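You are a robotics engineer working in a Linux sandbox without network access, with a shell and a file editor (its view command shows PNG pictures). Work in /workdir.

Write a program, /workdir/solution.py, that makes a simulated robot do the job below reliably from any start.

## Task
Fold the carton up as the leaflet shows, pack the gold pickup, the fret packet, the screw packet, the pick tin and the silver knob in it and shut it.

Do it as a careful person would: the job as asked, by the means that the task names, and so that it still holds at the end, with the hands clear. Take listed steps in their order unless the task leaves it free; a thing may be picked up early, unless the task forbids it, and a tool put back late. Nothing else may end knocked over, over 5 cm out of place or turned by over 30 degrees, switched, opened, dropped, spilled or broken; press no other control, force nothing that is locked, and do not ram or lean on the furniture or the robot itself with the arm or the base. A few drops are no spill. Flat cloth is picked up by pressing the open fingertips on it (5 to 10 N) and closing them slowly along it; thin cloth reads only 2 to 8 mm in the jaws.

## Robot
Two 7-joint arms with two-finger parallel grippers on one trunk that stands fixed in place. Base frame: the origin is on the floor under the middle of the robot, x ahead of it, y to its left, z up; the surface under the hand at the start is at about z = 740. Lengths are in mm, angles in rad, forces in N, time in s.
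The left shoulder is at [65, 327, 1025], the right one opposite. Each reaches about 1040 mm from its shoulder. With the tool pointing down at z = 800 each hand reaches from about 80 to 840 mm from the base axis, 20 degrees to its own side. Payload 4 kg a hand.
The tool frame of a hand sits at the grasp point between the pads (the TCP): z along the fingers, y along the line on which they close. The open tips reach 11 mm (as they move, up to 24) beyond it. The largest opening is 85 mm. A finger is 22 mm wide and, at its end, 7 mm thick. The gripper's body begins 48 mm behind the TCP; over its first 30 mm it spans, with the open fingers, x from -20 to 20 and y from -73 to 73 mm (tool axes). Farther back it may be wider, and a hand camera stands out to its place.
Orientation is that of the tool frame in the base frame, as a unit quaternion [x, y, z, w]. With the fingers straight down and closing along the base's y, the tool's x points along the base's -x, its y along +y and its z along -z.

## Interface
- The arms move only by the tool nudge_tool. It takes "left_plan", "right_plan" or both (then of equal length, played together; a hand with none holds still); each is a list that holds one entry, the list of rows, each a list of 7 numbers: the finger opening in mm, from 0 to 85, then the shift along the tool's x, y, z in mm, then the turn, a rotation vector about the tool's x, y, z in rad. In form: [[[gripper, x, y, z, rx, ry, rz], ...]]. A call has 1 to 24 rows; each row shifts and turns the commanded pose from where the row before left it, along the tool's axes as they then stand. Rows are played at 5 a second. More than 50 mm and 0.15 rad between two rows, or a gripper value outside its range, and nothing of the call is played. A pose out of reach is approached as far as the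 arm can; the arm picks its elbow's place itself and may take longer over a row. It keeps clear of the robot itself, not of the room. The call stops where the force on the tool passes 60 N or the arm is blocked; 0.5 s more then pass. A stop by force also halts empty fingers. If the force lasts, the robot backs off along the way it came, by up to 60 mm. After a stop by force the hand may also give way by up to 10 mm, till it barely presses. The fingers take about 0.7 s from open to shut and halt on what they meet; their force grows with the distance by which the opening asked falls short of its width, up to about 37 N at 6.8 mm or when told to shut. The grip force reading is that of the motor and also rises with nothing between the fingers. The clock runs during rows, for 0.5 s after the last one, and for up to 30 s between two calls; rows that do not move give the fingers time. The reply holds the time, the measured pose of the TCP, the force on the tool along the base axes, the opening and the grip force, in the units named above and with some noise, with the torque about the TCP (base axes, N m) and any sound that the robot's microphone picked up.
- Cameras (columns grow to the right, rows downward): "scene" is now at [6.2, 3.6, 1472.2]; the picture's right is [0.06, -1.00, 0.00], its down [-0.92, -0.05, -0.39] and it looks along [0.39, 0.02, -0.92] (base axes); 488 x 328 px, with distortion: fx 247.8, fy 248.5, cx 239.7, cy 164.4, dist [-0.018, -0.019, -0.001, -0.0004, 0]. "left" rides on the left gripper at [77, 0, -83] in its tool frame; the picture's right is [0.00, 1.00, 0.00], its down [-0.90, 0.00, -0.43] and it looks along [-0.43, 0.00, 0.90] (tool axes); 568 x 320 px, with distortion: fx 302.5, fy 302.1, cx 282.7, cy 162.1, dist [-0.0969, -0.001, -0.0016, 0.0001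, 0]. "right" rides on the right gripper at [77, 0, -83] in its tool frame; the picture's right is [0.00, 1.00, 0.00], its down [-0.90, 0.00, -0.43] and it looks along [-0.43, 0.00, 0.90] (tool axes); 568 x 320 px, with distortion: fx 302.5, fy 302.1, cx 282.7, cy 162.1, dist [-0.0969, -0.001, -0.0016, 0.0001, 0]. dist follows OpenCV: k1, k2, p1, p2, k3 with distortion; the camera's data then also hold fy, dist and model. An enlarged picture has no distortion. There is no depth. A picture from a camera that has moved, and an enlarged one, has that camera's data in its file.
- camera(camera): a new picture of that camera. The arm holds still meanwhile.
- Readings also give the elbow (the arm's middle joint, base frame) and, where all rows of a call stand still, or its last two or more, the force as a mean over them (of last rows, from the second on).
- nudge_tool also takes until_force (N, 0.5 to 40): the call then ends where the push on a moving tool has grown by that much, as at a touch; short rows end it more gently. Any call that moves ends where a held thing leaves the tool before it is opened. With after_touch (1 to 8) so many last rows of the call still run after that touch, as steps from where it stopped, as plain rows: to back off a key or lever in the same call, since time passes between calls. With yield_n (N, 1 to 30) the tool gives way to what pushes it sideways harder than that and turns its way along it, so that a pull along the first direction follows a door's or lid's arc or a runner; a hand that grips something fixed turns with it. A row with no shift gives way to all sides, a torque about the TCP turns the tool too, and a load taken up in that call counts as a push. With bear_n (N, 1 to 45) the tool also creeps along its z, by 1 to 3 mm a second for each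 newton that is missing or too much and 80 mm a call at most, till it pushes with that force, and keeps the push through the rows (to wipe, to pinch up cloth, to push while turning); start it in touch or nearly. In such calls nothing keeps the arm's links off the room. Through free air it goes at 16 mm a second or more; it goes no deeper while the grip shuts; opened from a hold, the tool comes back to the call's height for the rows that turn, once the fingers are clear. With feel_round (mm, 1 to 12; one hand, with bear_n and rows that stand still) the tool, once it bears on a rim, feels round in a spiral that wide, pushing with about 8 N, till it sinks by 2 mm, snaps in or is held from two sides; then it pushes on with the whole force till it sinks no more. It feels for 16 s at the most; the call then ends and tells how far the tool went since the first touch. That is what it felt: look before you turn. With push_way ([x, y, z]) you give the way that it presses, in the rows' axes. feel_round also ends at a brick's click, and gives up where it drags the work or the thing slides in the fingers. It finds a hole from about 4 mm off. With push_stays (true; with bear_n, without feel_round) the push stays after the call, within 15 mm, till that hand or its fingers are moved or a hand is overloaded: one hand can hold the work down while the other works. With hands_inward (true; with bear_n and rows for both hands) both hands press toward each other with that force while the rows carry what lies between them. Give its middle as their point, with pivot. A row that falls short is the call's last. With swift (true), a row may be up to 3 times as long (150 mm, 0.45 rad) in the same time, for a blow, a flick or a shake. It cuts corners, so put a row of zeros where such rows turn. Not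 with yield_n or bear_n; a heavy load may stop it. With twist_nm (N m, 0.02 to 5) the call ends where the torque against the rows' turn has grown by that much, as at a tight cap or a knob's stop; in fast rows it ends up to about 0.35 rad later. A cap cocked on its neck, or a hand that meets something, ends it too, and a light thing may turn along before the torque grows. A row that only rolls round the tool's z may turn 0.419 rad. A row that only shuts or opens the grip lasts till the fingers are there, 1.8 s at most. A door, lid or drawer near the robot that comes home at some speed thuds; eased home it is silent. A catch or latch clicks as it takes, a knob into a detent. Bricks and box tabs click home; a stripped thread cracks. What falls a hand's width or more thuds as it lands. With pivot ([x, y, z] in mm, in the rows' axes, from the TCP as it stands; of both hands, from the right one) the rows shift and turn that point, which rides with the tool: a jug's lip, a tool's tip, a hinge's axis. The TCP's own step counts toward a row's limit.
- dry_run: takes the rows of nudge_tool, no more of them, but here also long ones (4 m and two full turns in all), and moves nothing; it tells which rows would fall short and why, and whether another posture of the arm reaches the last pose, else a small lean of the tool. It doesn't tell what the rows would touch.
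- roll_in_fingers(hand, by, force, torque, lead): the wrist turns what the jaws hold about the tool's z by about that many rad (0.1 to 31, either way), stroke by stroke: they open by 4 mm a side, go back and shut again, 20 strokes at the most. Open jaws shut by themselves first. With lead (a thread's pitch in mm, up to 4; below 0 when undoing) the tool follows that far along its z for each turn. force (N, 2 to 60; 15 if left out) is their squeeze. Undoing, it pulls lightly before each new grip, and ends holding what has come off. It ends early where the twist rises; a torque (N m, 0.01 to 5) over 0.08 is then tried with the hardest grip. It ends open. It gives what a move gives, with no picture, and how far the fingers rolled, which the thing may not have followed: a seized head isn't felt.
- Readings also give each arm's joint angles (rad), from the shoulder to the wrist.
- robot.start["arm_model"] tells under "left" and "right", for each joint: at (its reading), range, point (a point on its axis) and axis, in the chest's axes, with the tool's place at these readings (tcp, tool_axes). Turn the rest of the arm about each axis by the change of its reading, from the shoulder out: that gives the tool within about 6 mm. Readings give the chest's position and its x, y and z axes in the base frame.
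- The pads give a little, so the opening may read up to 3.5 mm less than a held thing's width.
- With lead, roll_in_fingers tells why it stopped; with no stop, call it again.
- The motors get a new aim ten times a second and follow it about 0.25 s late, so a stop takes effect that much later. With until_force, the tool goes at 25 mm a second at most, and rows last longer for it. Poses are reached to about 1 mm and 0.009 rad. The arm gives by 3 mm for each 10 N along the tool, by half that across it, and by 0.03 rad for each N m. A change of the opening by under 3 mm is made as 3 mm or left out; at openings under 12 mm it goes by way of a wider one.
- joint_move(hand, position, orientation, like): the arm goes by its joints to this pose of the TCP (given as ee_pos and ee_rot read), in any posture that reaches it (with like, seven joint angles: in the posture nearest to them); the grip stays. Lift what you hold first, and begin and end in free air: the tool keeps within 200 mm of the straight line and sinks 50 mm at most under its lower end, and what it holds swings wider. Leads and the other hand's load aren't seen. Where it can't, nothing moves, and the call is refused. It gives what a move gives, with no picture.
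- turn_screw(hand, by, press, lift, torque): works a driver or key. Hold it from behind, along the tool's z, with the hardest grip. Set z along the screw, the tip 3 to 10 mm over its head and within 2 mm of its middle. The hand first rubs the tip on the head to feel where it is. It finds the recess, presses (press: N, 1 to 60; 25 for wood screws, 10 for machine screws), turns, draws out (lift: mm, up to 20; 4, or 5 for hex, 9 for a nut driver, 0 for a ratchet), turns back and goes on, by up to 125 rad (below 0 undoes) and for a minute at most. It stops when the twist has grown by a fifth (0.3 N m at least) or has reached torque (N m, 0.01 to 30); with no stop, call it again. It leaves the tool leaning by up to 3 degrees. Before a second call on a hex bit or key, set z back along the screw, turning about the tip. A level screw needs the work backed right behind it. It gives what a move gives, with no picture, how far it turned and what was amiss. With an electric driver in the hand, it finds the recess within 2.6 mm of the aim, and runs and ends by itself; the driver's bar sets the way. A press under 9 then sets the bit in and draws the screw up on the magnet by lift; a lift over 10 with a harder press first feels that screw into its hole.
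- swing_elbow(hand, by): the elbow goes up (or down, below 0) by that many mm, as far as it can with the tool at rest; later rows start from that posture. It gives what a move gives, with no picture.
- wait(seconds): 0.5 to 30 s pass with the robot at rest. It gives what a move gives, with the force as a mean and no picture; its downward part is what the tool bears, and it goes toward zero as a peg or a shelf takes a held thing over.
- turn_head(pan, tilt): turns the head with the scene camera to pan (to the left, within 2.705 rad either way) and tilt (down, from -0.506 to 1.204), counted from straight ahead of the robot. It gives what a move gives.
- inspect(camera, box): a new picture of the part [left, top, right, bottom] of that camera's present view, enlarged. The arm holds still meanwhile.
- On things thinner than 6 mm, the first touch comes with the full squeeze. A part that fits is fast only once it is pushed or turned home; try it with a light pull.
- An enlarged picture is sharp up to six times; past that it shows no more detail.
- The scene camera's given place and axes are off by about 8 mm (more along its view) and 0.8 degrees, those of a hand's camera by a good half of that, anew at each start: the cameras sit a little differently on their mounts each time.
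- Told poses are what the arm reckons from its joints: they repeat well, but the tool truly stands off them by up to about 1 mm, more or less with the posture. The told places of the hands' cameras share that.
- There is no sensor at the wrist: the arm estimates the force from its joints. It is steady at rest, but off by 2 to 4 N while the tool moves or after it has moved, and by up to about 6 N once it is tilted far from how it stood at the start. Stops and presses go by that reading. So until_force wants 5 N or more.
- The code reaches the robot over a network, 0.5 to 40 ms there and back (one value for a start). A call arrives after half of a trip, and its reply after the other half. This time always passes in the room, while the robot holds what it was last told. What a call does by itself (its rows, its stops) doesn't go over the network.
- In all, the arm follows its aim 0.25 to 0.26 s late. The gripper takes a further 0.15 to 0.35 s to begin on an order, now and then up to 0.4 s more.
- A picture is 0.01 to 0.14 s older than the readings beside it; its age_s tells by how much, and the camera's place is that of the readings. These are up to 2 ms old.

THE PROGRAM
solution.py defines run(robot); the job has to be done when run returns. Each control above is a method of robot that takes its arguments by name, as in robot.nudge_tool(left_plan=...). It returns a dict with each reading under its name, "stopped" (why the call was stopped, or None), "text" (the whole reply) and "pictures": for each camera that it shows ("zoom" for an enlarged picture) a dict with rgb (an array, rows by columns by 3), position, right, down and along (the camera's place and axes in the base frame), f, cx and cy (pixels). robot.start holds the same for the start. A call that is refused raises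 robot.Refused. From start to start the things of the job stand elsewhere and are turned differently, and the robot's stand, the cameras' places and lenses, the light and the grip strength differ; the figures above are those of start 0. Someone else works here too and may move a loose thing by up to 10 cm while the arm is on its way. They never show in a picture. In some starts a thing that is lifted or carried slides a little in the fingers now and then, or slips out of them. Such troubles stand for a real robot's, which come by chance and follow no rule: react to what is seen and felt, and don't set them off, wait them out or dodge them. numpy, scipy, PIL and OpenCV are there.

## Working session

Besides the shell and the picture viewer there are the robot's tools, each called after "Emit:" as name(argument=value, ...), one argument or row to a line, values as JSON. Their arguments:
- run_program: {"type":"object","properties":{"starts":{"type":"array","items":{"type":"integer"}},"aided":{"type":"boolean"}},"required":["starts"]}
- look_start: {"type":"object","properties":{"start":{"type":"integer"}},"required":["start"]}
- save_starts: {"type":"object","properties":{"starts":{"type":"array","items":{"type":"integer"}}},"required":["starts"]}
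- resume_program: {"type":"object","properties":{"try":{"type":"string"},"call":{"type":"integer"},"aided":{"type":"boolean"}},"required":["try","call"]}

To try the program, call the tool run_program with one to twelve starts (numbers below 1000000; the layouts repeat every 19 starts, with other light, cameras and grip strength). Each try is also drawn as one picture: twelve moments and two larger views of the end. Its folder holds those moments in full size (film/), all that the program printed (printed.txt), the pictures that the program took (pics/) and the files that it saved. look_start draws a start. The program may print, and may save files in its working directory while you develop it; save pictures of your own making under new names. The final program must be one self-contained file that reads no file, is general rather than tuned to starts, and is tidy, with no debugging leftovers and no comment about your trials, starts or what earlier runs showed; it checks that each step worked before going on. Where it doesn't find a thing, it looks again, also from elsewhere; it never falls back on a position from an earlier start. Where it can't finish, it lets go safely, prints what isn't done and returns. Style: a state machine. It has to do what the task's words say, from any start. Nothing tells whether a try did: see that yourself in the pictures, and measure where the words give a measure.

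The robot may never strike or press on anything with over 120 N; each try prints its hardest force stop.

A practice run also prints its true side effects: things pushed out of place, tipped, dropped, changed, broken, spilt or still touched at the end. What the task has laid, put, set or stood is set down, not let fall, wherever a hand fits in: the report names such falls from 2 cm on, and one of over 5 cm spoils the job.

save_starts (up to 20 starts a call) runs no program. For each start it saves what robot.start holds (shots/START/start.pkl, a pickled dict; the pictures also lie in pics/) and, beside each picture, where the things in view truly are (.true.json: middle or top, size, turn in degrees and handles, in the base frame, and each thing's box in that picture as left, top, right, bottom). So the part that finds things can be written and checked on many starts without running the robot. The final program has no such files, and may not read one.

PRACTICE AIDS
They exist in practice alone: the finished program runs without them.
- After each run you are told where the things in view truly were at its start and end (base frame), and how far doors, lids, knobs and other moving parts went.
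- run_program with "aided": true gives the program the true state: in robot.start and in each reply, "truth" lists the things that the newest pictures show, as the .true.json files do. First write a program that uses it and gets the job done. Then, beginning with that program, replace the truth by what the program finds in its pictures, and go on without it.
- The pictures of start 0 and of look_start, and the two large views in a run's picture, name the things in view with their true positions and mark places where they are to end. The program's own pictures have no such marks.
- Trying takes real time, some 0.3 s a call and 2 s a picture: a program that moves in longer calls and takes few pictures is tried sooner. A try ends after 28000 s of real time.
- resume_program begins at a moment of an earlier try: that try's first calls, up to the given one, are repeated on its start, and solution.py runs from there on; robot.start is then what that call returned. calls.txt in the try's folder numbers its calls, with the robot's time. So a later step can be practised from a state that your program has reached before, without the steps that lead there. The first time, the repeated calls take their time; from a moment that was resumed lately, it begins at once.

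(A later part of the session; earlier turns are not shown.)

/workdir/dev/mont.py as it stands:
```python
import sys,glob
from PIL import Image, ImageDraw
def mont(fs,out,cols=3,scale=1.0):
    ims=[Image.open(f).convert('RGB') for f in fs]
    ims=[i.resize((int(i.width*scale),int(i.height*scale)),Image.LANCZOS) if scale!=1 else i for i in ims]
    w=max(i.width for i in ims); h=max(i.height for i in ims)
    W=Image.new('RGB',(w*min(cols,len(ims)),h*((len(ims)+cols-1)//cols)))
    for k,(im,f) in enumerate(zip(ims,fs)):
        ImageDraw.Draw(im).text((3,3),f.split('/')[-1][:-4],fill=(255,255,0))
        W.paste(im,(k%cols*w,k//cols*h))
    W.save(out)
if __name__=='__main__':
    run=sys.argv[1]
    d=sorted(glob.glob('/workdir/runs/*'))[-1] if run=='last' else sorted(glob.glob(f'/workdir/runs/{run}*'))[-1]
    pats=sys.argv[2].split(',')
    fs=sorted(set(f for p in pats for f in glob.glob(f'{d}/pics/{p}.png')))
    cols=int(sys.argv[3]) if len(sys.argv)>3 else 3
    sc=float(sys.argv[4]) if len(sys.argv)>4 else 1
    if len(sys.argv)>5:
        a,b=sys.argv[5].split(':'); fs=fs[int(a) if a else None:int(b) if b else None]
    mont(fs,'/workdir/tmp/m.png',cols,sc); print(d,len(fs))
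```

```bash
cd /workdir; cat runs/$(ls runs | tail -1)/log.txt | grep -v "post\|fit" | cut -c1-170; python dev/mont.py last '*zoom' 6 0.55 2:
```

```text
   pin 152 right (5, 165) [-4.1 -4.3 19. ] [ 38  61  -7  67 -19  33 155] [ 351. -109. 1233.]
   peek 157 pinched LW=55 | b~-0 390 223 742 -89.0 l: F[-5  2  0] g3 r: F[ 0  1 15] g0
   peek 160 20 BW=17 LW=55 L=3 | b~17 390 222 742 -89.0 l: F[-3  2 -5] g3 r: F[ 4 -3 21] g0
   peek 162 45 BW=44 LW=55 | b~44 390 222 742 -89.0 l: F[-3  4 -4] g3 r: F[ 2 -4 21] g0
   peek 164 65 BW=64 LW=55 | b~64 390 222 742 -89.0 l: F[-4  3 -4] g3 r: F[ 3 -4 21] g0
   peek 166 88 BW=88 LW=49 | b~88 388 223 742 -88.0 l: F[-5  5 -4] g3 r: F[ 3 -4 20] g0
   peek 173 rest LW=30 |  391 217 741 -91.0
== next 173
   force 174 pin:1339 < _pn:1882 < exp_wing:1933 < _main:1957 {'left': 41, 'right': 1}
   pin 174 left (-5, 20) [-4.4  7.9 40.4] [-47  70 -74 139 108  45  81] [ 320.  624. 1177.]
   force 175 _mv2:1886 < exp_wing:1934 < _main:1957 {'left': 41, 'right': 2}
   peek 176 behind BW=40 | b~40 391 217 741 -91.0 l: F[-6 -4 40] g0 r: F[0 0 2] g84
   force 177 _mv2:1886 < exp_wing:1935 < _main:1957 {'left': 41, 'right': 2}
   peek 178 upright BW=81 L=5 | b~81 391 217 741 -91.0 l: F[-6 -4 40] g0 r: F[-1  2  0] g84
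   force 179 _mv2:1886 < exp_wing:1936 < _main:1957 {'left': 41, 'right': 2}
   peek 180 pinch BW=76 L=12 RW=14 | b~76 391 217 741 -91.0 l: F[-6 -4 40] g0 r: F[-1 -1  1] g3
   force 181 _mv2:1886 < exp_wing:1937 < _main:1957 {'left': 40, 'right': 3}
   peek 182 rolled BW=76 L=13 RW=112 | b~76 392 217 741 -91.0 l: F[-5 -3 40] g0 r: F[ 3 -2  1] g3
   force 183 _mv2:1886 < exp_wing:1938 < _main:1957 {'left': 41, 'right': 2}
   force 184 _mv2:1886 < exp_wing:1938 < _main:1957 {'left': 42, 'right': 1}
   peek 185 astride BW=41 RW=60 | b~41 392 217 741 -91.0 l: F[-7 -2 41] g0 r: F[0 1 0] g85
   force 186 _mv2:1886 < exp_wing:1941 < _main:1957 {'left': 41, 'right': 2}
   peek 187 90 BW=41 RW=60 | b~41 392 217 741 -91.0 l: F[-6 -2 40] g0 r: F[-1  1  1] g44
   force 188 _mv2:1886 < exp_wing:1941 < _main:1957 {'left': 41, 'right': 1}
   peek 189 126 BW=41 RW=60 | b~41 392 216 741 -91.0 l: F[-6 -2 40] g0 r: F[-1  0 -1] g29
   force 190 _mv2:1886 < exp_wing:1941 < _main:1957 {'left': 41, 'right': 1}
   peek 191 163 BW=41 RW=60 | b~41 392 216 741 -91.0 l: F[-6 -2 40] g0 r: F[ 1  1 -1] g10
   joints 193 _mv2:1886 < exp_wing:1943 < _main:1957 right [ 26.  72.   6.  10. -29. 110. 115.]
   force 193 _mv2:1886 < exp_wing:1943 < _main:1957 {'left': 40, 'right': 2}
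   force 194 _mv2:1886 < withdraw:1210 < exp_wing:1944 < _main:1957 {'left': 40, 'right': 2}
   peek 198 rest LW=30 RW=60 |  389 221 741 -92.0
== next 198
   pin 199 right (5, 20) [-4.  -7.2 26.2] [ 63  49   7  95  -9  11 127] [ 210.  -48. 1299.]
   joints 211 _mv2:1886 < withdraw:1210 < exp_wing:1944 < _main:1957 left [-23.  68. -68.  31.  43. 117. 137.]
   joints 212 _mv2:1886 < withdraw:1210 < exp_wing:1944 < _main:1957 left [-23.  68. -68.  31.  43. 117. 137.]
   > 213 fly:196 < park:1232 < _pk:1872 < look:1273 < exp_wing:1944 < left hand out of reach, approached as far as the arm can: row 3 (row 3: joint 6 at its end (1 is at 
   joints 213 fly:196 < park:1232 < _pk:1872 < look:1273 < exp_wing:1944 < left [-16.  61.  -7.  25.  -3. 117. 159.]
   joints 214 fly:196 < park:1232 < _pk:1872 < look:1273 < exp_wing:1944 < left [-67.  23. -62. 110.  23.  61. 175.]
   peek 216 rest LW=30 RW=60 |  388 220 741 -91.0
== next 216
   pin 217 right (45, -15) [-1.8 -0.4 25.2] [ 57  45   1 102 -21  10 142] [ 226.  -81. 1321.]
   peek 219 landed BW=32 LW=30 L=-2 | b~32 389 220 742 -91.0 l: F[-1 -1  1] g71 r: F[ 0 -2 26] g0
   peek 221 closed BW=32 LW=30 L=-2 | b~32 389 220 742 -91.0 l: F[-1  0  0] g4 r: F[-2 -3 26] g0
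   peek 223 bent BW=32 LW=30 L=-2 | b~32 389 220 743 -91.0 l: F[-1 -1  0] g4 r: F[-1 -2 26] g0
   joints 226 fly:196 < park:1232 < _pk:1872 < look:1273 < exp_flap:1955 < left [-67.  23. -62. 110.  23.  61. 175.]
   peek 228 rest LW=30 RW=60 |  384 208 741 -91.0
   peek 229 end LW=30 RW=60 |  384 208 741 -91.0
/workdir/runs/072_start125 24
```

View /workdir/tmp/m.png

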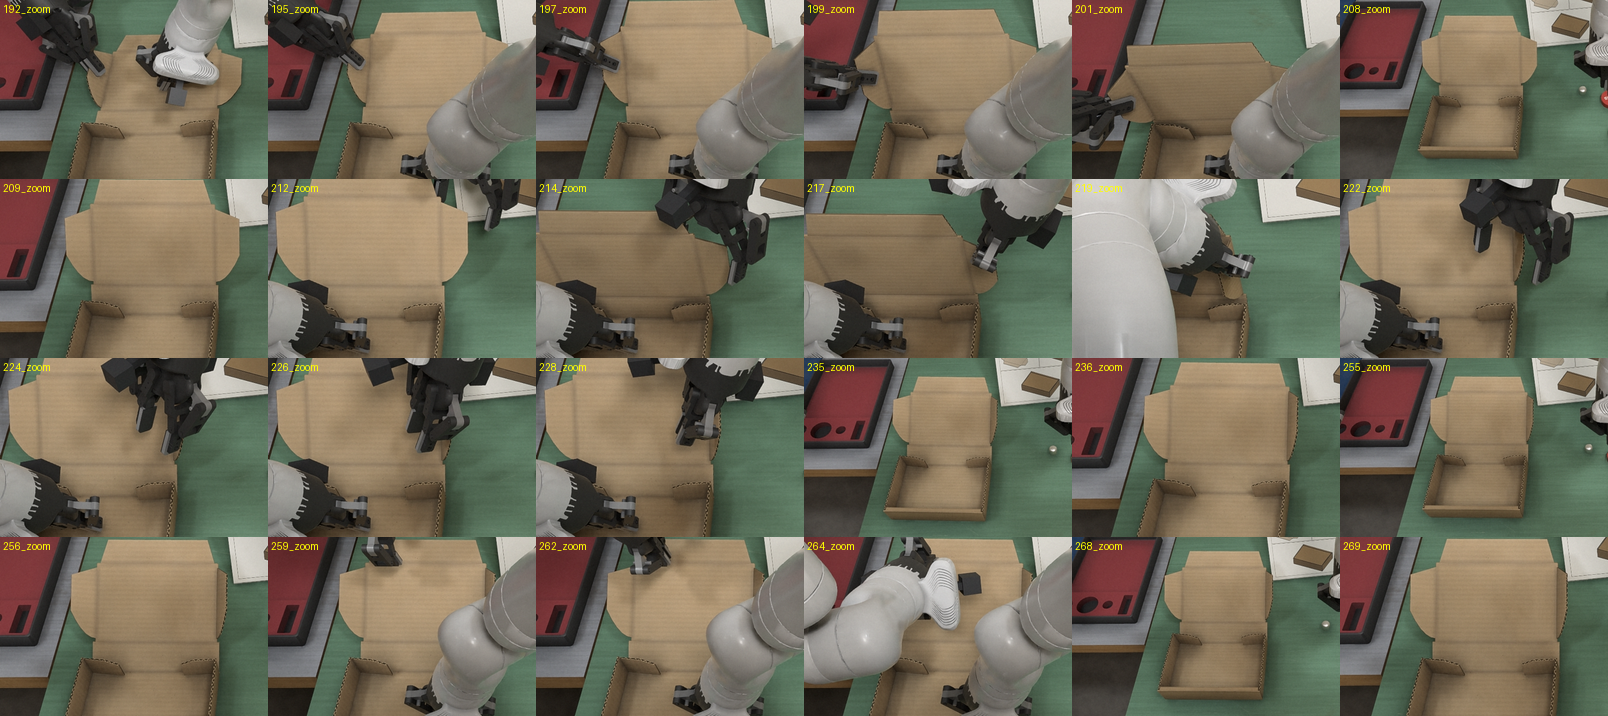

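```bash
cd /workdir; ls; ls bak; wc -l src/*.py; cat build.sh; ls runs | tail -8
```

```text
__pycache__
bak
build.sh
dev
lg
pics
runs
shots
solution.py
src
start0
tmp
sol060.py
sol067.py
src0
src1
src2
src3
  249 src/a_base.py
   83 src/b_carton.py
  252 src/c_vision.py
  125 src/d_items.py
  155 src/e_moves.py
  266 src/f_plan.py
  624 src/g_job.py
 1754 total
#!/bin/bash
cd /workdir; cat src/*.py "$@" > solution.py; python -m py_compile solution.py && wc -l solution.py
067_start209
067_start210
067_start211
068_start125
069_start125
070_start125
071_start125
072_start125
```

```bash
cd /workdir; cat src/a_base.py src/b_carton.py
```

```text
"""Folds a mailer carton, packs five guitar parts in it and shuts it.

Lengths are in mm and angles in degrees. The carton's frame has its origin in the middle of the
base, X to the right and Y toward the lid. A crease angle is 0 where the card lies flat.
"""
import re
from typing import NamedTuple

import cv2
import numpy as np
from scipy import ndimage, optimize, sparse, spatial
from scipy.spatial.transform import Rotation

TABLE = 740.0
HANDS = ("left", "right")
OTHER = {"left": "right", "right": "left"}
SIGN = {"left": -1, "right": 1}
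SHOULDER = {"left": np.array([65.0, 327.0, 1025.0]), "right": np.array([65.0, -327.0, 1025.0])}
WRIST, LEAST_STRETCH, MOST_STRETCH = 309.0, 265.0, 715.0
TRUNK, UPPER_ARM = 210.0, 190.0  # how far a wrist keeps from the robot's axis and from the other shoulder
POSTURE = [-0.3, 0.5, -0.8, 1.5, 0.35, 1.3, 2.55]
DOWN = np.array([[0.0, -1, 0], [-1, 0, 0], [0, 0, -1]])
TIP_HALF_WIDTH, TIP_THICKNESS = 11.0, 5.3


class Hitch(Exception):
    """A step went wrong and may be tried again."""


# ---------------------------------------------------------------- geometry

def sin(a):
    return np.sin(np.radians(a))


def cos(a):
    return np.cos(np.radians(a))


def unit(v):
    return np.asarray(v, float) / np.linalg.norm(v)


def wrap(a, low=-180.0, period=360.0):
    return (a - low) % period + low


def turn(*vector):
    """The matrix of a rotation vector."""
    return cv2.Rodrigues(np.radians(np.array(vector, float)))[0]


def tip_reach(gap):
    """How far the fingertips stand beyond the TCP at this opening."""
    return float(np.interp(gap, [0, 20, 40, 50, 60, 72, 85], [24.4, 24.7, 23.0, 21.5, 19.4, 16.0, 11.2]))


class Pose(NamedTuple):
    """A hand's TCP, axes and opening."""
    p: np.ndarray
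    R: np.ndarray
    gap: float

    def shifted(self, v):
        return self._replace(p=self.p + v)

    def raised(self, dz):
        return self.shifted([0, 0, dz])

    def above(self, height):
        return self.raised(max(0.0, TABLE + height - self.p[2]))

    def drawn(self, d):
        return self.shifted(-d * self.R[:, 2])

    def opened(self, gap):
        return self._replace(gap=gap)

    def stretch(self, hand):
        """The distance from the shoulder to the wrist."""
        return float(np.linalg.norm(self.drawn(WRIST).p - SHOULDER[hand]))

    def reined(self, hand):
        """The pose, drawn toward the shoulder on its level until it is within reach."""
        if self.stretch(hand) <= MOST_STRETCH:
            return self
        return self.shifted(5 * unit([*(SHOULDER[hand] - self.drawn(WRIST).p)[:2], 0])).reined(hand)

    def eased(self, hand):
        """The pose, leant about the fingertips by the little that keeps the elbow off its stops."""
        stretch = self.stretch(hand)
        wanted = np.clip(stretch, LEAST_STRETCH - 6, MOST_STRETCH + 10)
        if wanted == stretch:
            return self
        tip, length = self.drawn(-tip_reach(self.gap)).p, WRIST + tip_reach(self.gap)
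        span = np.linalg.norm(SHOULDER[hand] - tip)
        now, then = np.arccos(np.clip((length ** 2 + span ** 2 - np.square([stretch, wanted])) / (2 * length * span), -1, 1))
        R = turn(*np.clip(np.degrees(now - then), -14, 14) * unit(np.cross(SHOULDER[hand] - tip, self.R[:, 2])))
        return Pose(tip + R @ (self.p - tip), R @ self.R, self.gap)


class Frame:
    """A frame on the table, in which hand poses are given by the place of the fingertips."""

    def __init__(self, x, y, yaw=-90.0):
        self.place = np.array([x, y, yaw], float)
        self.origin, self.R = np.array([x, y, TABLE]), turn(0, 0, yaw)

    def point(self, v):
        return np.asarray(v, float) @ self.R.T + self.origin

    def vector(self, *v):
        return self.R @ v

    def local(self, p):
        return (np.asarray(p, float) - self.origin) @ self.R

    @staticmethod
    def axes(lean, roll):
        return turn(-lean[1], lean[0], 0) @ turn(0, 0, roll) @ DOWN

    def pose(self, tip, lean=(0, 0), roll=0, gap=0.0, pad=None):
        """The wrist leans toward X and Y by lean. With pad, tip is the pad of the finger on that side."""
        R = self.axes(lean, roll)
        side = 0 if pad is None else np.sign(R[:2, 1] @ pad) * gap / 2
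        return Pose(self.point(tip - R @ [0, side, tip_reach(gap)]), self.R @ R, gap)

    def poke(self, point, normal, lean=(0, 0), roll=0):
        """Shut fingers that just touch a face at this point."""
        n = unit(normal)
        across = abs(n @ self.axes(lean, roll))
        return self.pose(point + n * (TIP_HALF_WIDTH * across[0] + TIP_THICKNESS * across[1]), lean, roll)


# ---------------------------------------------------------------- arms

class Arms:
    """Moves the hands through poses given in the base frame."""

    # Turns are spread about the middle of each wrist's range, so that they never cross its ends.
    MIDDLE = {h: turn(0, 0, -90 - 110 * SIGN[h]) @ DOWN for h in HANDS}

    def __init__(self, robot):
        self.robot, self.reply, self.heard = robot, robot.start, ""
        self.aim = {h: self.measured(h) for h in HANDS}

    def measured(self, hand):
        R = Rotation.from_quat(self.reply[hand + "_ee_rot"]).as_matrix()
        return Pose(np.array(self.reply[hand + "_ee_pos"], float), R, float(np.clip(self.gap(hand), 0, 85)))

    def gap(self, hand):
        return float(self.reply[hand + "_gripper_width"])

    def lag(self, hand):
        """How far the hand is held off its aim."""
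        return self.measured(hand).p - self.aim[hand].p

    def twisted(self, hand):
        """Whether shoulder or wrist has swung over into its other posture, in which the arm has less room."""
        joints = self.reply[hand + "_joint angles"]
        return joints[1] < -0.3 or joints[5] < 0

    def sync(self, *hands):
        for h in hands:
            self.aim[h] = self.measured(h).opened(self.aim[h].gap)

    def trim(self, *hands):
        """Rows are relative, so their errors add up. In free air the readings tell where the aim has got to."""
        for h in hands:
            aim, seen = self.aim[h], self.measured(h)
            twist = Rotation.from_matrix(seen.R @ aim.R.T).as_rotvec(True)
            self.aim[h] = Pose(aim.p + 0.8 * (seen.p - aim.p), turn(*(0.25 * twist)) @ aim.R, aim.gap)

    def call(self, name, **arguments):
        reply = getattr(self.robot, name)(**arguments)
        if "left_ee_pos" in reply:
            self.reply = reply
        self.heard += "".join(re.findall(r"heard:.*", reply["text"]))
        return reply

    def wait(self, seconds):
        self.call("wait", seconds=seconds)

    def jump(self, hand, pose):
        """Goes to a pose in free air and in the working posture."""
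        try:
            self.call("joint_move", hand=hand, position=pose.p.tolist(), like=POSTURE,
                      orientation=Rotation.from_matrix(pose.R).as_quat().tolist())
            self.aim[hand] = pose.opened(self.aim[hand].gap)
        except self.robot.Refused:
            pass
        self.fly({hand: [pose]})

    def fly(self, ways, **options):
        """A move that ends in free air."""
        self.go(ways, **options)
        self.trim(*ways)

    def move(self, hand, way, **options):
        return self.go({hand: way}, **options)

    def go(self, ways, step=45.0, carrying=False, **options):
        """Plays a list of poses for each hand that moves; the shorter list rests at its end.

        Tells whether a touch that was asked for ended the move.
        """
        rows = self.spread(ways, step)
        for _ in range(len(rows) // 24 + 7):
            count = len(rows) % 24 or 24
            plans = {h + "_plan": [self.relative([self.aim[h]] + [row[h] for row in rows[:count]])] for h in rows[0]}
            reply = self.call("nudge_tool", **plans, **options)
            stopped = reply["stopped"]
            short = re.search(r"(left|right) hand out of reach.*", reply["text"])
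            number = re.search(r"row (\d+)", stopped or (short[0] if short else ""))
            count = min(count, max(1, int(number[1]))) if number else count
            self.aim.update(rows[count - 1])
            wanted, rows = dict(self.aim), rows[count:]
            self.sync(*(HANDS if stopped else [short[1]] if short else []))
            if stopped and "as was asked" in stopped:
                return True
            if stopped and (carrying or "left the tool" not in stopped):
                raise Hitch(stopped.split(";")[0])
            if stopped or (short and (rows or np.linalg.norm(wanted[short[1]].p - self.aim[short[1]].p) > 8)):
                rows = self.spread({h: [row.get(h, wanted[h]) for row in rows] or [wanted[h]] for h in HANDS}, step)
            if not rows:
                return False
        raise Hitch("a pose is out of reach")

    def spread(self, ways, step):
        """Cuts the ways into rows that are short enough for the robot."""
        rows, last = [], dict(self.aim)
        for i in range(max(map(len, ways.values()))):
            goal = {h: way[min(i, len(way) - 1)].eased(h) for h, way in ways.items()}
            ends = {h: Rotation.from_matrix(self.MIDDLE[h].T @ np.array([last[h].R, goal[h].R])).as_rotvec(True)
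                    for h in ways}
            length = max(max(np.linalg.norm(goal[h].p - last[h].p) / step, np.linalg.norm(b - a) / 8.2)
                         for h, (a, b) in ends.items())
            for u in np.linspace(0, 1, int(length) + 2)[1:]:
                rows.append({h: Pose(last[h].p + u * (goal[h].p - last[h].p),
                                     self.MIDDLE[h] @ turn(*(a + u * (b - a))), goal[h].gap)
                             for h, (a, b) in ends.items()})
            last = goal
        return rows

    @staticmethod
    def relative(poses):
        return [[float(b.gap), *(a.R.T @ (b.p - a.p)).tolist(), *Rotation.from_matrix(a.R.T @ b.R).as_rotvec().tolist()]
                for a, b in zip(poses, poses[1:])]


# ---------------------------------------------------------------- the carton

CARD = 2.8
MID = CARD / 2
SIDE_X, SIDE_HEIGHT, EAR_Y = 101.5, 47.8, 65.8
BASE_Y, WALL, WALL_TOP, FRONT_EDGE = 69.1, 47.0, 6.9, 167.3
LID, FLAP, WING_X, WING = 128.2, 39.2, 97.2, 39.1
LID_Y, FLAP_Y = BASE_Y + WALL, BASE_Y + WALL + LID


class Panel(NamedTuple):
    parent: str
    hinge: tuple
    outward: tuple
    outline: np.ndarray


def band(half_near, near, half_far, far):
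    return np.array([(-half_near, near), (half_near, near), (half_far, far), (-half_far, far)])


def blank_panels():
    """The panels of the flat blank, each after the one that it hangs on."""
    inner = LID_Y + WALL_TOP
    panels = {
        "base": Panel("", (0, 0), (1, 0), band(SIDE_X, -BASE_Y, SIDE_X, BASE_Y)),
        "front wall": Panel("base", (0, -BASE_Y), (0, -1), band(103, -BASE_Y, 103, -LID_Y)),
        "wall top": Panel("front wall", (0, -LID_Y), (0, -1), band(100, -LID_Y, 100, -inner)),
        "inner wall": Panel("wall top", (0, -inner), (0, -1), band(99.5, -inner, 96.5, -FRONT_EDGE)),
        "back wall": Panel("base", (0, BASE_Y), (0, 1), band(SIDE_X, BASE_Y, SIDE_X, LID_Y)),
        "lid": Panel("back wall", (0, LID_Y), (0, 1), band(WING_X, LID_Y, WING_X, FLAP_Y)),
        "flap": Panel("lid", (0, FLAP_Y), (0, 1), band(93, FLAP_Y, 81, FLAP_Y + FLAP))}
    side = [(SIDE_X, -EAR_Y), (SIDE_X + SIDE_HEIGHT, -EAR_Y), (SIDE_X + SIDE_HEIGHT, EAR_Y), (SIDE_X, EAR_Y)]
    front_ear = [(104.5, -EAR_Y), (147, -EAR_Y), (147, -104), (138, -125), (104.5, -125)]
    back_ear = [(104.5, EAR_Y), (147, EAR_Y), (147, 100), (137.5, 120), (104.5, 120)]
    wing = [(WING_X, 122.3), (105, 124), (112, 129), (121, 138), (129, 151), (WING_X + WING, 165),
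            (WING_X + WING, 222.5), (WING_X, 238)]
    for hand, s in SIGN.items():
        mirror = np.array([s, 1])
        panels[hand + " side"] = Panel("base", (s * SIDE_X, 0), (s, 0), mirror * side)
        panels[hand + " front ear"] = Panel(hand + " side", (0, -EAR_Y), (0, -1), mirror * front_ear)
        panels[hand + " back ear"] = Panel(hand + " side", (0, EAR_Y), (0, 1), mirror * back_ear)
        panels[hand + " wing"] = Panel("lid", (s * WING_X, 0), (s, 0), mirror * wing)
    return panels


PANELS = blank_panels()


def fold(angles, name, points):
    """Where points of a flat panel come to lie at these crease angles."""
    while name != "base":
        panel = PANELS[name]
        hinge, (x, y), a = np.array([*panel.hinge, MID]), panel.outward, angles.get(name, 0.0)
        points, name = (points - hinge) @ turn(y * a, -x * a, 0).T + hinge, panel.parent
    return points


def prism(outline, *levels):
    return np.vstack([np.c_[outline, np.full(len(outline), z)] for z in levels])


def slabs(angles):
    """The corners of each panel."""
    return [fold(angles, name, prism(panel.outline, 0, CARD)) for name, panel in PANELS.items()]


def rim(outline, spacing):
    """Points along a polygon's sides, short of its corners, and the sides' directions."""
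    points, ways = [], []
    for a, b in zip(outline, np.roll(outline, -1, 0)):
        count = int(np.linalg.norm(b - a) / spacing)
        points += [a + (b - a) * (i + 1) / (count + 1) for i in range(count)]
        ways += [unit(b - a)] * count
    return np.array(points), np.array(ways)


def spread_over(outline, spacing):
    """Points all over a convex polygon."""
    grid = np.mgrid[tuple(slice(a, b, spacing) for a, b in zip(outline.min(0), outline.max(0)))].reshape(2, -1).T
    return np.vstack([rim(outline, spacing)[0], grid[spatial.Delaunay(outline).find_simplex(grid) >= 0]])
```

```bash
cd /workdir; cat src/e_moves.py src/f_plan.py
```

```text
# ---------------------------------------------------------------- the hands' ways round the carton

class Edge(NamedTuple):
    """How a flat panel is taken up by its edge, and where the other hand pins the card meanwhile."""
    hand: str
    hinge: tuple
    width: float
    roll: float
    leans: tuple
    pin: tuple
    pin_lean: tuple


EDGES = {"inner wall": Edge("right", (20, -119.5), FRONT_EDGE - 119.5, -90, (20, 20), (-3, 45), (-3, 30)),
         "flap": Edge("left", (-30, FLAP_Y), FLAP, 90, (14, 14), (30, 150), (18, -20)),
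         **{h + " side": Edge(h, (s * SIDE_X, 15), SIDE_HEIGHT, 0, (18, 30), (s * 4, -18), (-s * 25, -6))
            for h, s in SIGN.items()},
         **{h + " wing": Edge(h, (s * WING_X, 195), WING, 0, (18, 30), (-s * 5, 165), (-s * 25, -6))
            for h, s in SIGN.items()}}


def pad_at(frame, name, distance, z, lean=6.5, gap=36):
    """The outer finger's pad at this distance beyond a panel's crease."""
    edge, out = EDGES[name], np.array(PANELS[name].outward)
    return frame.pose([*(edge.hinge + distance * out), z], lean * out, edge.roll, gap, out)


def load_way(frame, name, press):
    """The pad comes down beside the cut edge and presses against it."""
    w = EDGES[name].width
    return [pad_at(frame, name, w + d, z)
            for d, z in ((6, 30), (6, 5), (6, -1.5), (6, -1.5), (1, -1.5), (-2, -1.5), (-press, -1.5), (-press, -1.5))]


def flick_way(frame, name, press):
    """The pad swings the edge up by friction, far enough to leave the crease bent."""
    w = EDGES[name].width
    r = w - press
    return ([pad_at(frame, name, r * cos(a), (r + 4) * sin(a)) for a in (17, 36, 56)]
            + [pad_at(frame, name, r * cos(56), w + 12, 10)])


def under_way(frame, name):
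    """The pad goes round the raised edge and in under it."""
    w, lean = EDGES[name].width, EDGES[name].leans[0]
    return [pad_at(frame, name, d, z, lean) for d, z in ((w + 11, w + 12), (w + 11, 4), (w - 10, 4))]


def arc_way(frame, name, angles):
    """The pad follows the panel's outer face through these crease angles."""
    r = EDGES[name].width - 10
    return [pad_at(frame, name, r * cos(a) + MID * sin(a), MID + r * sin(a) - MID * cos(a),
                   np.interp(a, [40, 100], EDGES[name].leans)) for a in angles]


def ear_way(frame, sx, sy, angles):
    """Shut fingers swing an ear of a standing side inward."""
    way = []
    for a in angles:
        along, normal = np.array([-sx * sin(a), sy * cos(a)]), np.array([sx * cos(a), sy * sin(a)])
        tip = [sx * SIDE_X, sy * EAR_Y] + 44 * along + normal * (MID + abs(normal) @ [12, TIP_HALF_WIDTH])
        way.append(frame.pose([*tip, 12], (0, sy * np.interp(a, [0, 90], [0, 10]))))
    return way


def face_point(angles, name, y):
    """A point on the middle line of a panel's outer face, and that face's normal."""
    point, beyond = fold(angles, name, np.array([[0, y, 0], [0, y, -1.0]]))
    return point, beyond - point


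def inner_wall_point(wall, top, r):
    return face_point({"front wall": wall, "wall top": top, "inner wall": top}, "inner wall", -LID_Y - WALL_TOP - r)


def front_way(frame):
    """The front finger's pad stands the front wall up by the inner wall."""
    return [frame.pose(inner_wall_point(wall, top, 32)[0] + [20, 0, 0], (0, -lean), -90, 40, (0, -1))
            for wall, top, lean in ((10, 5, 20), (20, 10, 20), (30, 14, 20), (42, 19, 20), (54, 23, 22), (66, 28, 26),
                                    (78, 33, 30), (88, 38, 30), (88, 45, 30))]


def roll_way(frame, half_rolled):
    """The back finger rolls the inner wall over while the front finger keeps the front wall upright."""
    def by_back(y, z, lean, gap):
        return frame.pose([40, y, z], (0, -lean), -90, gap, (0, 1))

    def by_front(wall, off=0.0):
        point, normal = face_point({"front wall": wall}, "front wall", -BASE_Y - 24)
        return frame.pose(point + off * normal + [40, 0, 0], (0, -32), -90, 62, (0, -1))

    way = []
    for wall, top, lean, r in ((46, 18, 25, 34), (58, 23, 25, 35), (70, 28, 25, 36), (80, 32, 25, 36), (90, 37, 25, 36),
                               (90, 45, 22, 36), (90, 52, 18, 35), (90, 60, 12, 32), (90, 68, 6, 28)):
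        point, normal = inner_wall_point(wall, top, r)
        _, y, z = point + normal * TIP_THICKNESS * max(0, -normal @ [0, cos(lean), sin(lean)])
        way += [by_back(y, z, lean, min(50, (y + 71) / cos(lean)) if top > 35 else 50)] * 2
    if half_rolled:
        way = [by_front(45, 14).shifted(frame.vector(0, -22, 90)), by_front(45, 14).shifted(frame.vector(0, -22, 35)),
               by_front(45, 14)] + [by_front(wall) for wall in (45, 60, 75, 88)] + way[12:]
    else:
        way = [by_back(-145, 115, 15, 50), by_back(-145, 64, 20, 50)] + way
    # The inner wall is given time to yield at each depth, or else the jaws would jam on it.
    return way + [by_back(y, z, 0, 22) for y, z in ((-52, 38), (-50, 30), (-48.5, 20), (-48.5, 14), (-48.5, 9)) for _ in range(4)]


def over_front(frame, x, z, gap, rock=0.0):
    """The jaws astride the doubled front wall."""
    return frame.pose([x, -BASE_Y + WALL_TOP / 2, z], (rock, 0), -90, gap)


def on_front(frame, z):
    """Shut fingers on the wall top's left end, leaning away from the other hand."""
    return frame.poke(np.array([-75, -BASE_Y + WALL_TOP / 2, z]), [0, 0, 1], (-35, 0))


def with_back_wall(frame, pose, angle):
    """A pose over the flat lid, carried along as the back wall rises."""
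    hinge, R = frame.point([0, BASE_Y, MID]), frame.R @ turn(angle, 0, 0) @ frame.R.T
    return Pose(hinge + R @ (pose.p - hinge), R @ pose.R, pose.gap)


def behind_lid(frame, x, angles, lean, roll):
    """Shut fingers behind the lid's far end as lid and back wall swing up as one."""
    way = []
    for a in angles:
        y, z = [BASE_Y, MID] + 174 * np.array([cos(a), sin(a)]) - 20 * np.array([sin(lean), cos(lean)])
        way.append(frame.poke(np.array([x, y, max(z, 3)]), [0, cos(lean), -sin(lean)], (0, lean), roll))
    return way


def on_lid(frame, x, back, lid, lean, roll):
    """Shut fingers on the lid's outer face."""
    point, normal = face_point({"back wall": back, "lid": lid}, "lid", LID_Y + 106)
    return frame.poke(point + [x, 0, 0], normal, (0, lean), roll)


def on_flap(frame, lid, flap, off=0.0, shift=0.0):
    """The rear edge of the shut fingertips on the flap's outer face."""
    point, normal = face_point({"back wall": 90, "lid": lid, "flap": flap}, "flap", FLAP_Y + 27)
    return rear_edge(frame, *(point + off * normal + [0, shift, 0])[1:])


def rear_edge(frame, y, z):
    return frame.pose([0, y - TIP_HALF_WIDTH * cos(10), z - TIP_HALF_WIDTH * sin(10)], (0, -10))


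def astride_lid(frame, lid, back=0.0):
    """One fingertip backs the back wall while the other holds the lid down."""
    rear = np.array([0, BASE_Y + MID + back, 35.0])
    point, normal = face_point({"back wall": 90, "lid": lid}, "lid", LID_Y)
    lean = 90 - lid + np.degrees(np.arcsin((point - rear) @ normal / 70))
    return frame.pose(rear, (0, lean), 90, 70, (0, 1))


# ---------------------------------------------------------------- planning

def distance_to(mask):
    return ndimage.distance_transform_edt(mask == 0) * CELL if mask.any() else np.full(mask.shape, 1e3)


def footprint(solids):
    return hulls(GRID.shape[:2], [cells(s) for s in solids])


def lookup(field, points):
    column, row = np.moveaxis(np.round(cells(points)).astype(int), -1, 0)
    return field[np.clip(row, 0, field.shape[0] - 1), np.clip(column, 0, field.shape[1] - 1)]


def placed(places, points):
    """Flat points of the carton at each of many places."""
    c, s = cos(places[..., 2:]), sin(places[..., 2:])
    x, y = np.transpose(points)
    return np.stack([places[..., :1] + c * x - s * y, places[..., 1:2] + s * x + c * y], -1)


class TableMap:
    """Distances to the table's edge, to the things that must stay put and to the things to pack."""

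    def __init__(self, picture, frame, angles, items):
        self.frame, self.items = frame, items
        self.solids = [frame.point(s) for s in slabs(angles)]
        pixels = picture.project(GRID)
        table = picture.sample(picture.table, pixels) > 0.5
        known = picture.sample(picture.cover(self.solids + [item.solid() for item in items.values()]), pixels) > 0
        top = hulls(table.shape, [np.argwhere(self.large(ndimage.binary_opening(table), 150))[:, ::-1]])
        self.edge = distance_to(1 - top) - distance_to(top)
        fixed = ndimage.binary_opening((self.edge > 10) & ~table & (distance_to(known) > 9), np.ones((2, 2)))
        self.low, self.tall = distance_to(fixed), distance_to(self.large(fixed, 900))
        self.to_item = {name: distance_to(footprint([item.solid()])) for name, item in items.items()}
        walls = np.vstack([frame.point(fold(angles, name, prism(spread_over(panel.outline, 5), MID)))
                           for name, panel in PANELS.items()])
        self.walls = spatial.KDTree(np.vstack([walls[walls[:, 2] > TABLE + 6], [0, 0, 0]]))

    @staticmethod
    def large(mask, least):
        labels = ndimage.label(mask)[0]
        return mask & (np.bincount(labels.ravel()) >= least)[labels]

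    def room(self, pose, apart_from):
        """The least gap between a hand and anything but the named thing."""
        half, tip = pose.gap / 2, tip_reach(pose.gap)
        between = [(0, y, tip - 7, 7) for y in np.linspace(-half, half, 9)]
        fingers = [(x, s * (half + y), tip + z, r) for s in (1, -1) for x, y, z, r in FINGER_BALLS]
        balls = np.array(between + fingers + HAND_BALLS)
        middles, radii = balls[:, :3] @ pose.R.T + pose.p, balls[:, 3]
        height = middles[:, 2] - radii - TABLE
        near = np.min([lookup(field, middles) for name, field in self.to_item.items() if name != apart_from]
                      + [lookup(self.low, middles)], 0)
        gaps = np.minimum(np.maximum(near - radii, height - 26), lookup(self.tall, middles) - radii)
        return min(gaps.min(), (self.walls.query(middles)[0] - radii).min(), height[-len(HAND_BALLS):].min())


# The hand as balls: x, y, z and radius in the tool's axes, those of a finger counted from its pad's end.
FINGER_BALLS = [(-5, 5, -7, 7), (5, 5, -7, 7), (0, 6, -25, 11), (0, 16, -50, 17)]
HAND_BALLS = [(0, 55, -62, 20), (0, -55, -62, 20), (0, 0, -90, 42), (0, 0, -140, 48), (0, 0, -200, 48),
              (0, 0, -260, 48), (80, 0, -100, 24), (55, 30, -153, 28), (55, -30, -153, 28), (-45, 0, -104, 22)]


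class Site(NamedTuple):
    """What a stage of the work asks of the carton's place. Points are in the carton's frame."""
    ideal: tuple
    least: tuple
    most: tuple
    clear: list
    headroom: list
    carried: list
    extremes: list


def strip(a, b):
    return list(np.linspace(a, b, int(np.linalg.norm(np.subtract(b, a)) / 15) + 2))


HOME = Frame(0, 0, 0)
BLANK_SITE = Site((465, 165, -90), (440, 20, -106), (530, 270, -76),
                  clear=strip((-180, -110), (-180, 110)) + strip((180, -110), (180, 110)) + strip((0, -195), (40, -195)),
                  headroom=strip((-200, 190), (200, 190)),
                  carried=[(5, -180), (35, -180), (-162, 0), (-162, 30), (162, 0), (162, 30), (-95, -90), (95, -90),
                           (-110, 230), (110, 230)],
                  extremes=[("right", ear_way(HOME, 1, 1, [140])[0]), ("left", ear_way(HOME, -1, -1, [90])[0]),
                            ("left", HOME.pose([-3, 45, 0], (-3, 30))), ("right", under_way(HOME, "inner wall")[1])])
BOX_SITE = Site((395, 180, -90), (360, 40, -102), (430, 270, -78),
                clear=strip((-160, 100), (-160, 220)) + strip((160, 100), (160, 220)) + strip((-60, 305), (0, 305)),
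                headroom=strip((-90, 340), (70, 340)) + strip((-240, 230), (240, 230)),
                carried=[(-100, -68), (100, -68), (-148, 182), (-148, 208), (148, 182), (148, 208), (-30, 297)],
                extremes=[("left", behind_lid(HOME, -30, [14], 22, 0)[0]), ("right", HOME.pose([-58, 16, 30])),
                          ("right", flick_way(HOME, "right wing", 10)[2]), ("left", HOME.pose([-96, 130, 110], (4, -37))),
                          ("right", HOME.pose([0, -85, 15], (12, -12)))])


class Route:
    """The best place for a stage of the work and a clear way there for the carton."""

    def __init__(self, table, site, goal=None):
        self.table, self.site, start = table, site, table.frame.place
        shape = footprint(table.solids)
        border = max(cv2.findContours(shape, cv2.RETR_EXTERNAL, cv2.CHAIN_APPROX_NONE)[0], key=len)[::4, 0]
        self.border = table.frame.local(GRID[border[:, 1], border[:, 0]])[:, :2]
        self.to_items = np.min([*table.to_item.values(), np.full(shape.shape, 1e3)], 0)
        steps = np.array([10.0, 10.0, 4.0])
        origin = start if goal is None else goal
        ranges = [o + d * np.arange(np.floor((min(a, s) - o) / d) - 3, np.ceil((max(b, s) - o) / d) + 4)
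                  for a, b, s, o, d in zip(site.least, site.most, start, origin, steps)]
        nodes = np.stack(np.meshgrid(*ranges, indexing="ij"), -1)
        index = np.arange(nodes[..., 0].size).reshape(nodes.shape[:3])
        nodes = nodes.reshape(-1, 3)
        a = np.concatenate([np.delete(index, -1, k).ravel() for k in range(3)])
        b = np.concatenate([np.delete(index, 0, k).ravel() for k in range(3)])
        toll = 1 + self.risk(nodes)
        graph = sparse.csr_matrix(((toll[a] + toll[b]) / 2, (a, b)), shape=(len(nodes),) * 2)
        first = np.linalg.norm((nodes - start) / steps, axis=1).argmin()
        cost, before = sparse.csgraph.dijkstra(graph, False, first, return_predecessors=True)
        if goal is None:
            ends = np.flatnonzero(((nodes >= site.least) & (nodes <= site.most)).all(1))
            way = [ends[np.argmin(0.05 * cost[ends] + self.unfitness(nodes[ends]))]]
        else:
            way = [np.linalg.norm(nodes - goal, axis=1).argmin()]
        while way[-1] != first:
            way.append(before[way[-1]])
        self.way, self.goal = nodes[way[::-1]], nodes[way[0]]

    def risk(self, places):
        border = placed(places, self.border)
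        fixed, loose, edge = (lookup(f, border).min(-1) for f in (self.table.low, self.to_items, self.table.edge))
        return np.maximum(0, 22 - fixed) ** 2 + 0.5 * np.maximum(0, 18 - loose) + 0.3 * np.maximum(0, -40 - edge)

    def unfitness(self, places):
        table, site = self.table, self.site
        clear = placed(places, np.vstack([self.border, site.clear]))
        lacks = [18 - lookup(table.low, clear), 12 - lookup(table.tall, placed(places, site.headroom)),
                 12 - lookup(table.edge, placed(places, site.carried))]
        for hand, pose in site.extremes:
            wrist = pose.drawn(WRIST).p
            over = placed(places, [wrist[:2]])
            stretch = np.hypot(np.linalg.norm(over - SHOULDER[hand][:2], axis=-1), wrist[2] - SHOULDER[hand][2])
            lacks += [stretch - MOST_STRETCH, LEAST_STRETCH - stretch, TRUNK - np.linalg.norm(over, axis=-1),
                      UPPER_ARM - np.linalg.norm(over - SHOULDER[OTHER[hand]][:2], axis=-1)]
        crowding = sum(np.clip(20 - lookup(field, clear).min(-1), 0, 10) for field in table.to_item.values())
        return ((((places - site.ideal) / [20, 45, 6]) ** 2).sum(-1) + 0.4 * crowding
                + sum(0.15 * np.maximum(0, lack.max(-1)) ** 2 for lack in lacks))

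    def leg(self, longest):
        """The farthest place on the way that a straight move of this length reaches as safely."""
        start, risks = self.table.frame.place, self.risk(self.way)
        for i in range(len(self.way) - 1, 0, -1):
            if self.risk(np.linspace(start, self.way[i], 15)).max() <= risks[:i + 1].max() + 2:
                break
        else:
            i = min(1, len(self.way) - 1)
        move = self.way[i] - start
        return start + move * min(1, longest / max(travel(move), 1))

    def swept(self):
        """The cells that the carton and the hands will need."""
        last = np.vstack([self.border, self.site.clear])
        return footprint([*placed(self.way, self.border), placed(self.goal, last)])

    def in_the_way(self):
        """The things that the carton would come nearer to than is safe."""
        last = placed(self.goal, np.vstack([self.border, self.site.clear]))
        inside = footprint([self.table.frame.point(prism(self.border, 0))])
        names = []
        for name, field in self.table.to_item.items():
            gaps = lookup(field, placed(self.way, self.border)).min(-1)
            on_card = lookup(inside, self.table.items[name].place) and gaps[0] > 14
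            if on_card or lookup(field, last).min() < 10 or gaps.min() < min(6, gaps[0] - 3):
                names.append(name)
        return names


def travel(move):
    """The length of a move of the carton, its turn included."""
    return float(np.hypot(*move[:2]) + 1.6 * abs(move[2]))


def drag_points(table, goal):
    """Where on the blank the left and the right finger best draw it to a place.

    A finger grips card only a little better than the table does, and the table holds a panel by its corners.
    """
    places = np.array([table.frame.place, goal])
    points = np.clip([panel.outline.mean(0) for panel in PANELS.values()], [-120, -140], [120, 260])
    at = placed(places, points)
    drive = np.linalg.norm(at[1] - at[0], axis=1)
    drag = np.array([np.linalg.norm(np.subtract(*placed(places, panel.outline)), axis=1).mean() for panel in PANELS.values()])
    lack = {}
    for hand in HANDS:
        stretch = np.linalg.norm(at - SHOULDER[hand][:2], axis=-1)
        lack[hand] = np.clip([stretch - 640, LEAST_STRETCH + 20 - stretch, 290 - at[..., 0], 25 - lookup(table.edge, at),
                              110 - lookup(table.tall, at), 0.2 * (stretch - 450)], 0, None).max(1).sum(0)
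    apart = at[:, :, None] - at[:, None]
    crowding = np.clip([130 - apart[..., 1], 200 - np.linalg.norm(apart, axis=-1)], 0, None).max(1).sum(0)
    cost = (drag[:, None] + drag) / (drive[:, None] + drive + 1e-6) + (lack["left"][:, None] + lack["right"] + 3 * crowding) / 300
    return dict(zip(HANDS, points[list(np.unravel_index(cost.argmin(), cost.shape))]))


class Grasp(NamedTuple):
    """A way to take a thing: the direction in which the jaws close, the lean and the openings."""
    item: Item
    yaw: float
    lean: tuple
    width: float
    gap: float

    @property
    def upright(self):
        return self.lean == (0, 0) and self.width == self.item.size[0]

    def pose(self, place=None, yaw=None, floor=0.0):
        frame = Frame(*(self.item.place if place is None else place)[:2], self.yaw if yaw is None else yaw)
        z = floor + 4.5 + TIP_HALF_WIDTH * abs(sin(self.lean[1])) + (self.width / 2 + 5) * abs(sin(self.lean[0]))
        return frame.pose([0, z * np.tan(np.radians(self.lean[1])) - 10 * sin(self.lean[1]), z], self.lean,
                          gap=self.width).opened(self.gap)


def in_reach(pose):
    return LEAST_STRETCH < pose.stretch("right") < MOST_STRETCH and np.hypot(*pose.drawn(WRIST).p[:2]) > TRUNK


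def best_grasp(table, item):
    """The cost and the grasp by which the right hand takes a thing most safely."""
    if item.round:
        ways = [(yaw, item.size[0]) for yaw in range(-90, -290, -15)]
    else:
        ways = [(wrap(item.place[2] + 90 * k, -290), item.size[k % 2]) for k in range(4)]
    options = []
    for yaw, width in ways:
        for lean in ((side, pitch) for side in (0, -8, 8) for pitch in range(-50, 51, 5)):
            effort = (abs(lean[1]) + 3 * abs(lean[0]) + 30 * (lean != (0, 0)) + 45 * (width != item.size[0])
                      + abs(yaw + 110) / 60)
            options += [(effort + 10 * (spare < 20), Grasp(item, yaw, lean, width, min(85, width + spare)))
                        for spare in (26, 12) if yaw <= -80]
    best = (np.inf, None)
    for effort, grasp in sorted(options, key=lambda option: option[0]):
        if effort >= best[0]:
            break
        pose = grasp.pose()
        if in_reach(pose) and in_reach(pose.raised(80)):
            room = min(table.room(pose.raised(dz), item.name) for dz in (0, 40, 80))
            best = min(best, (effort + max(0, 8 - room) ** 2 + 300 * (room < -4), grasp), key=lambda option: option[0])
    return best


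def free_spot(table, grasp, needed):
    """The nearest place with room round it, off the needed cells, from which a thing is easy to take."""
    others = [field for name, field in table.to_item.items() if name != grasp.item.name]
    room = np.min([table.low, table.tall - 60, table.edge + 15, distance_to(needed), *others], 0)
    room -= grasp.item.size[1] / 2
    upright = np.linalg.norm(GRID[..., :2] - SHOULDER["right"][:2], axis=-1)
    cost = (np.linalg.norm(GRID[..., :2] - grasp.item.place[:2], axis=-1) + 0.5 * np.maximum(0, 45 - room) ** 2
            + 20 * np.maximum(0, abs(upright - 490) - 170))[::3, ::3]
    for point in GRID[::3, ::3].reshape(-1, 3)[np.argsort(cost, None)[:400]]:
        pose = grasp.pose(point)
        if in_reach(pose) and in_reach(pose.raised(80)) and lookup(room, point) > 10 \
                and table.room(pose, grasp.item.name) > 5:
            return point
    raise Hitch(f"there is no free place for the {grasp.item.name}")
```

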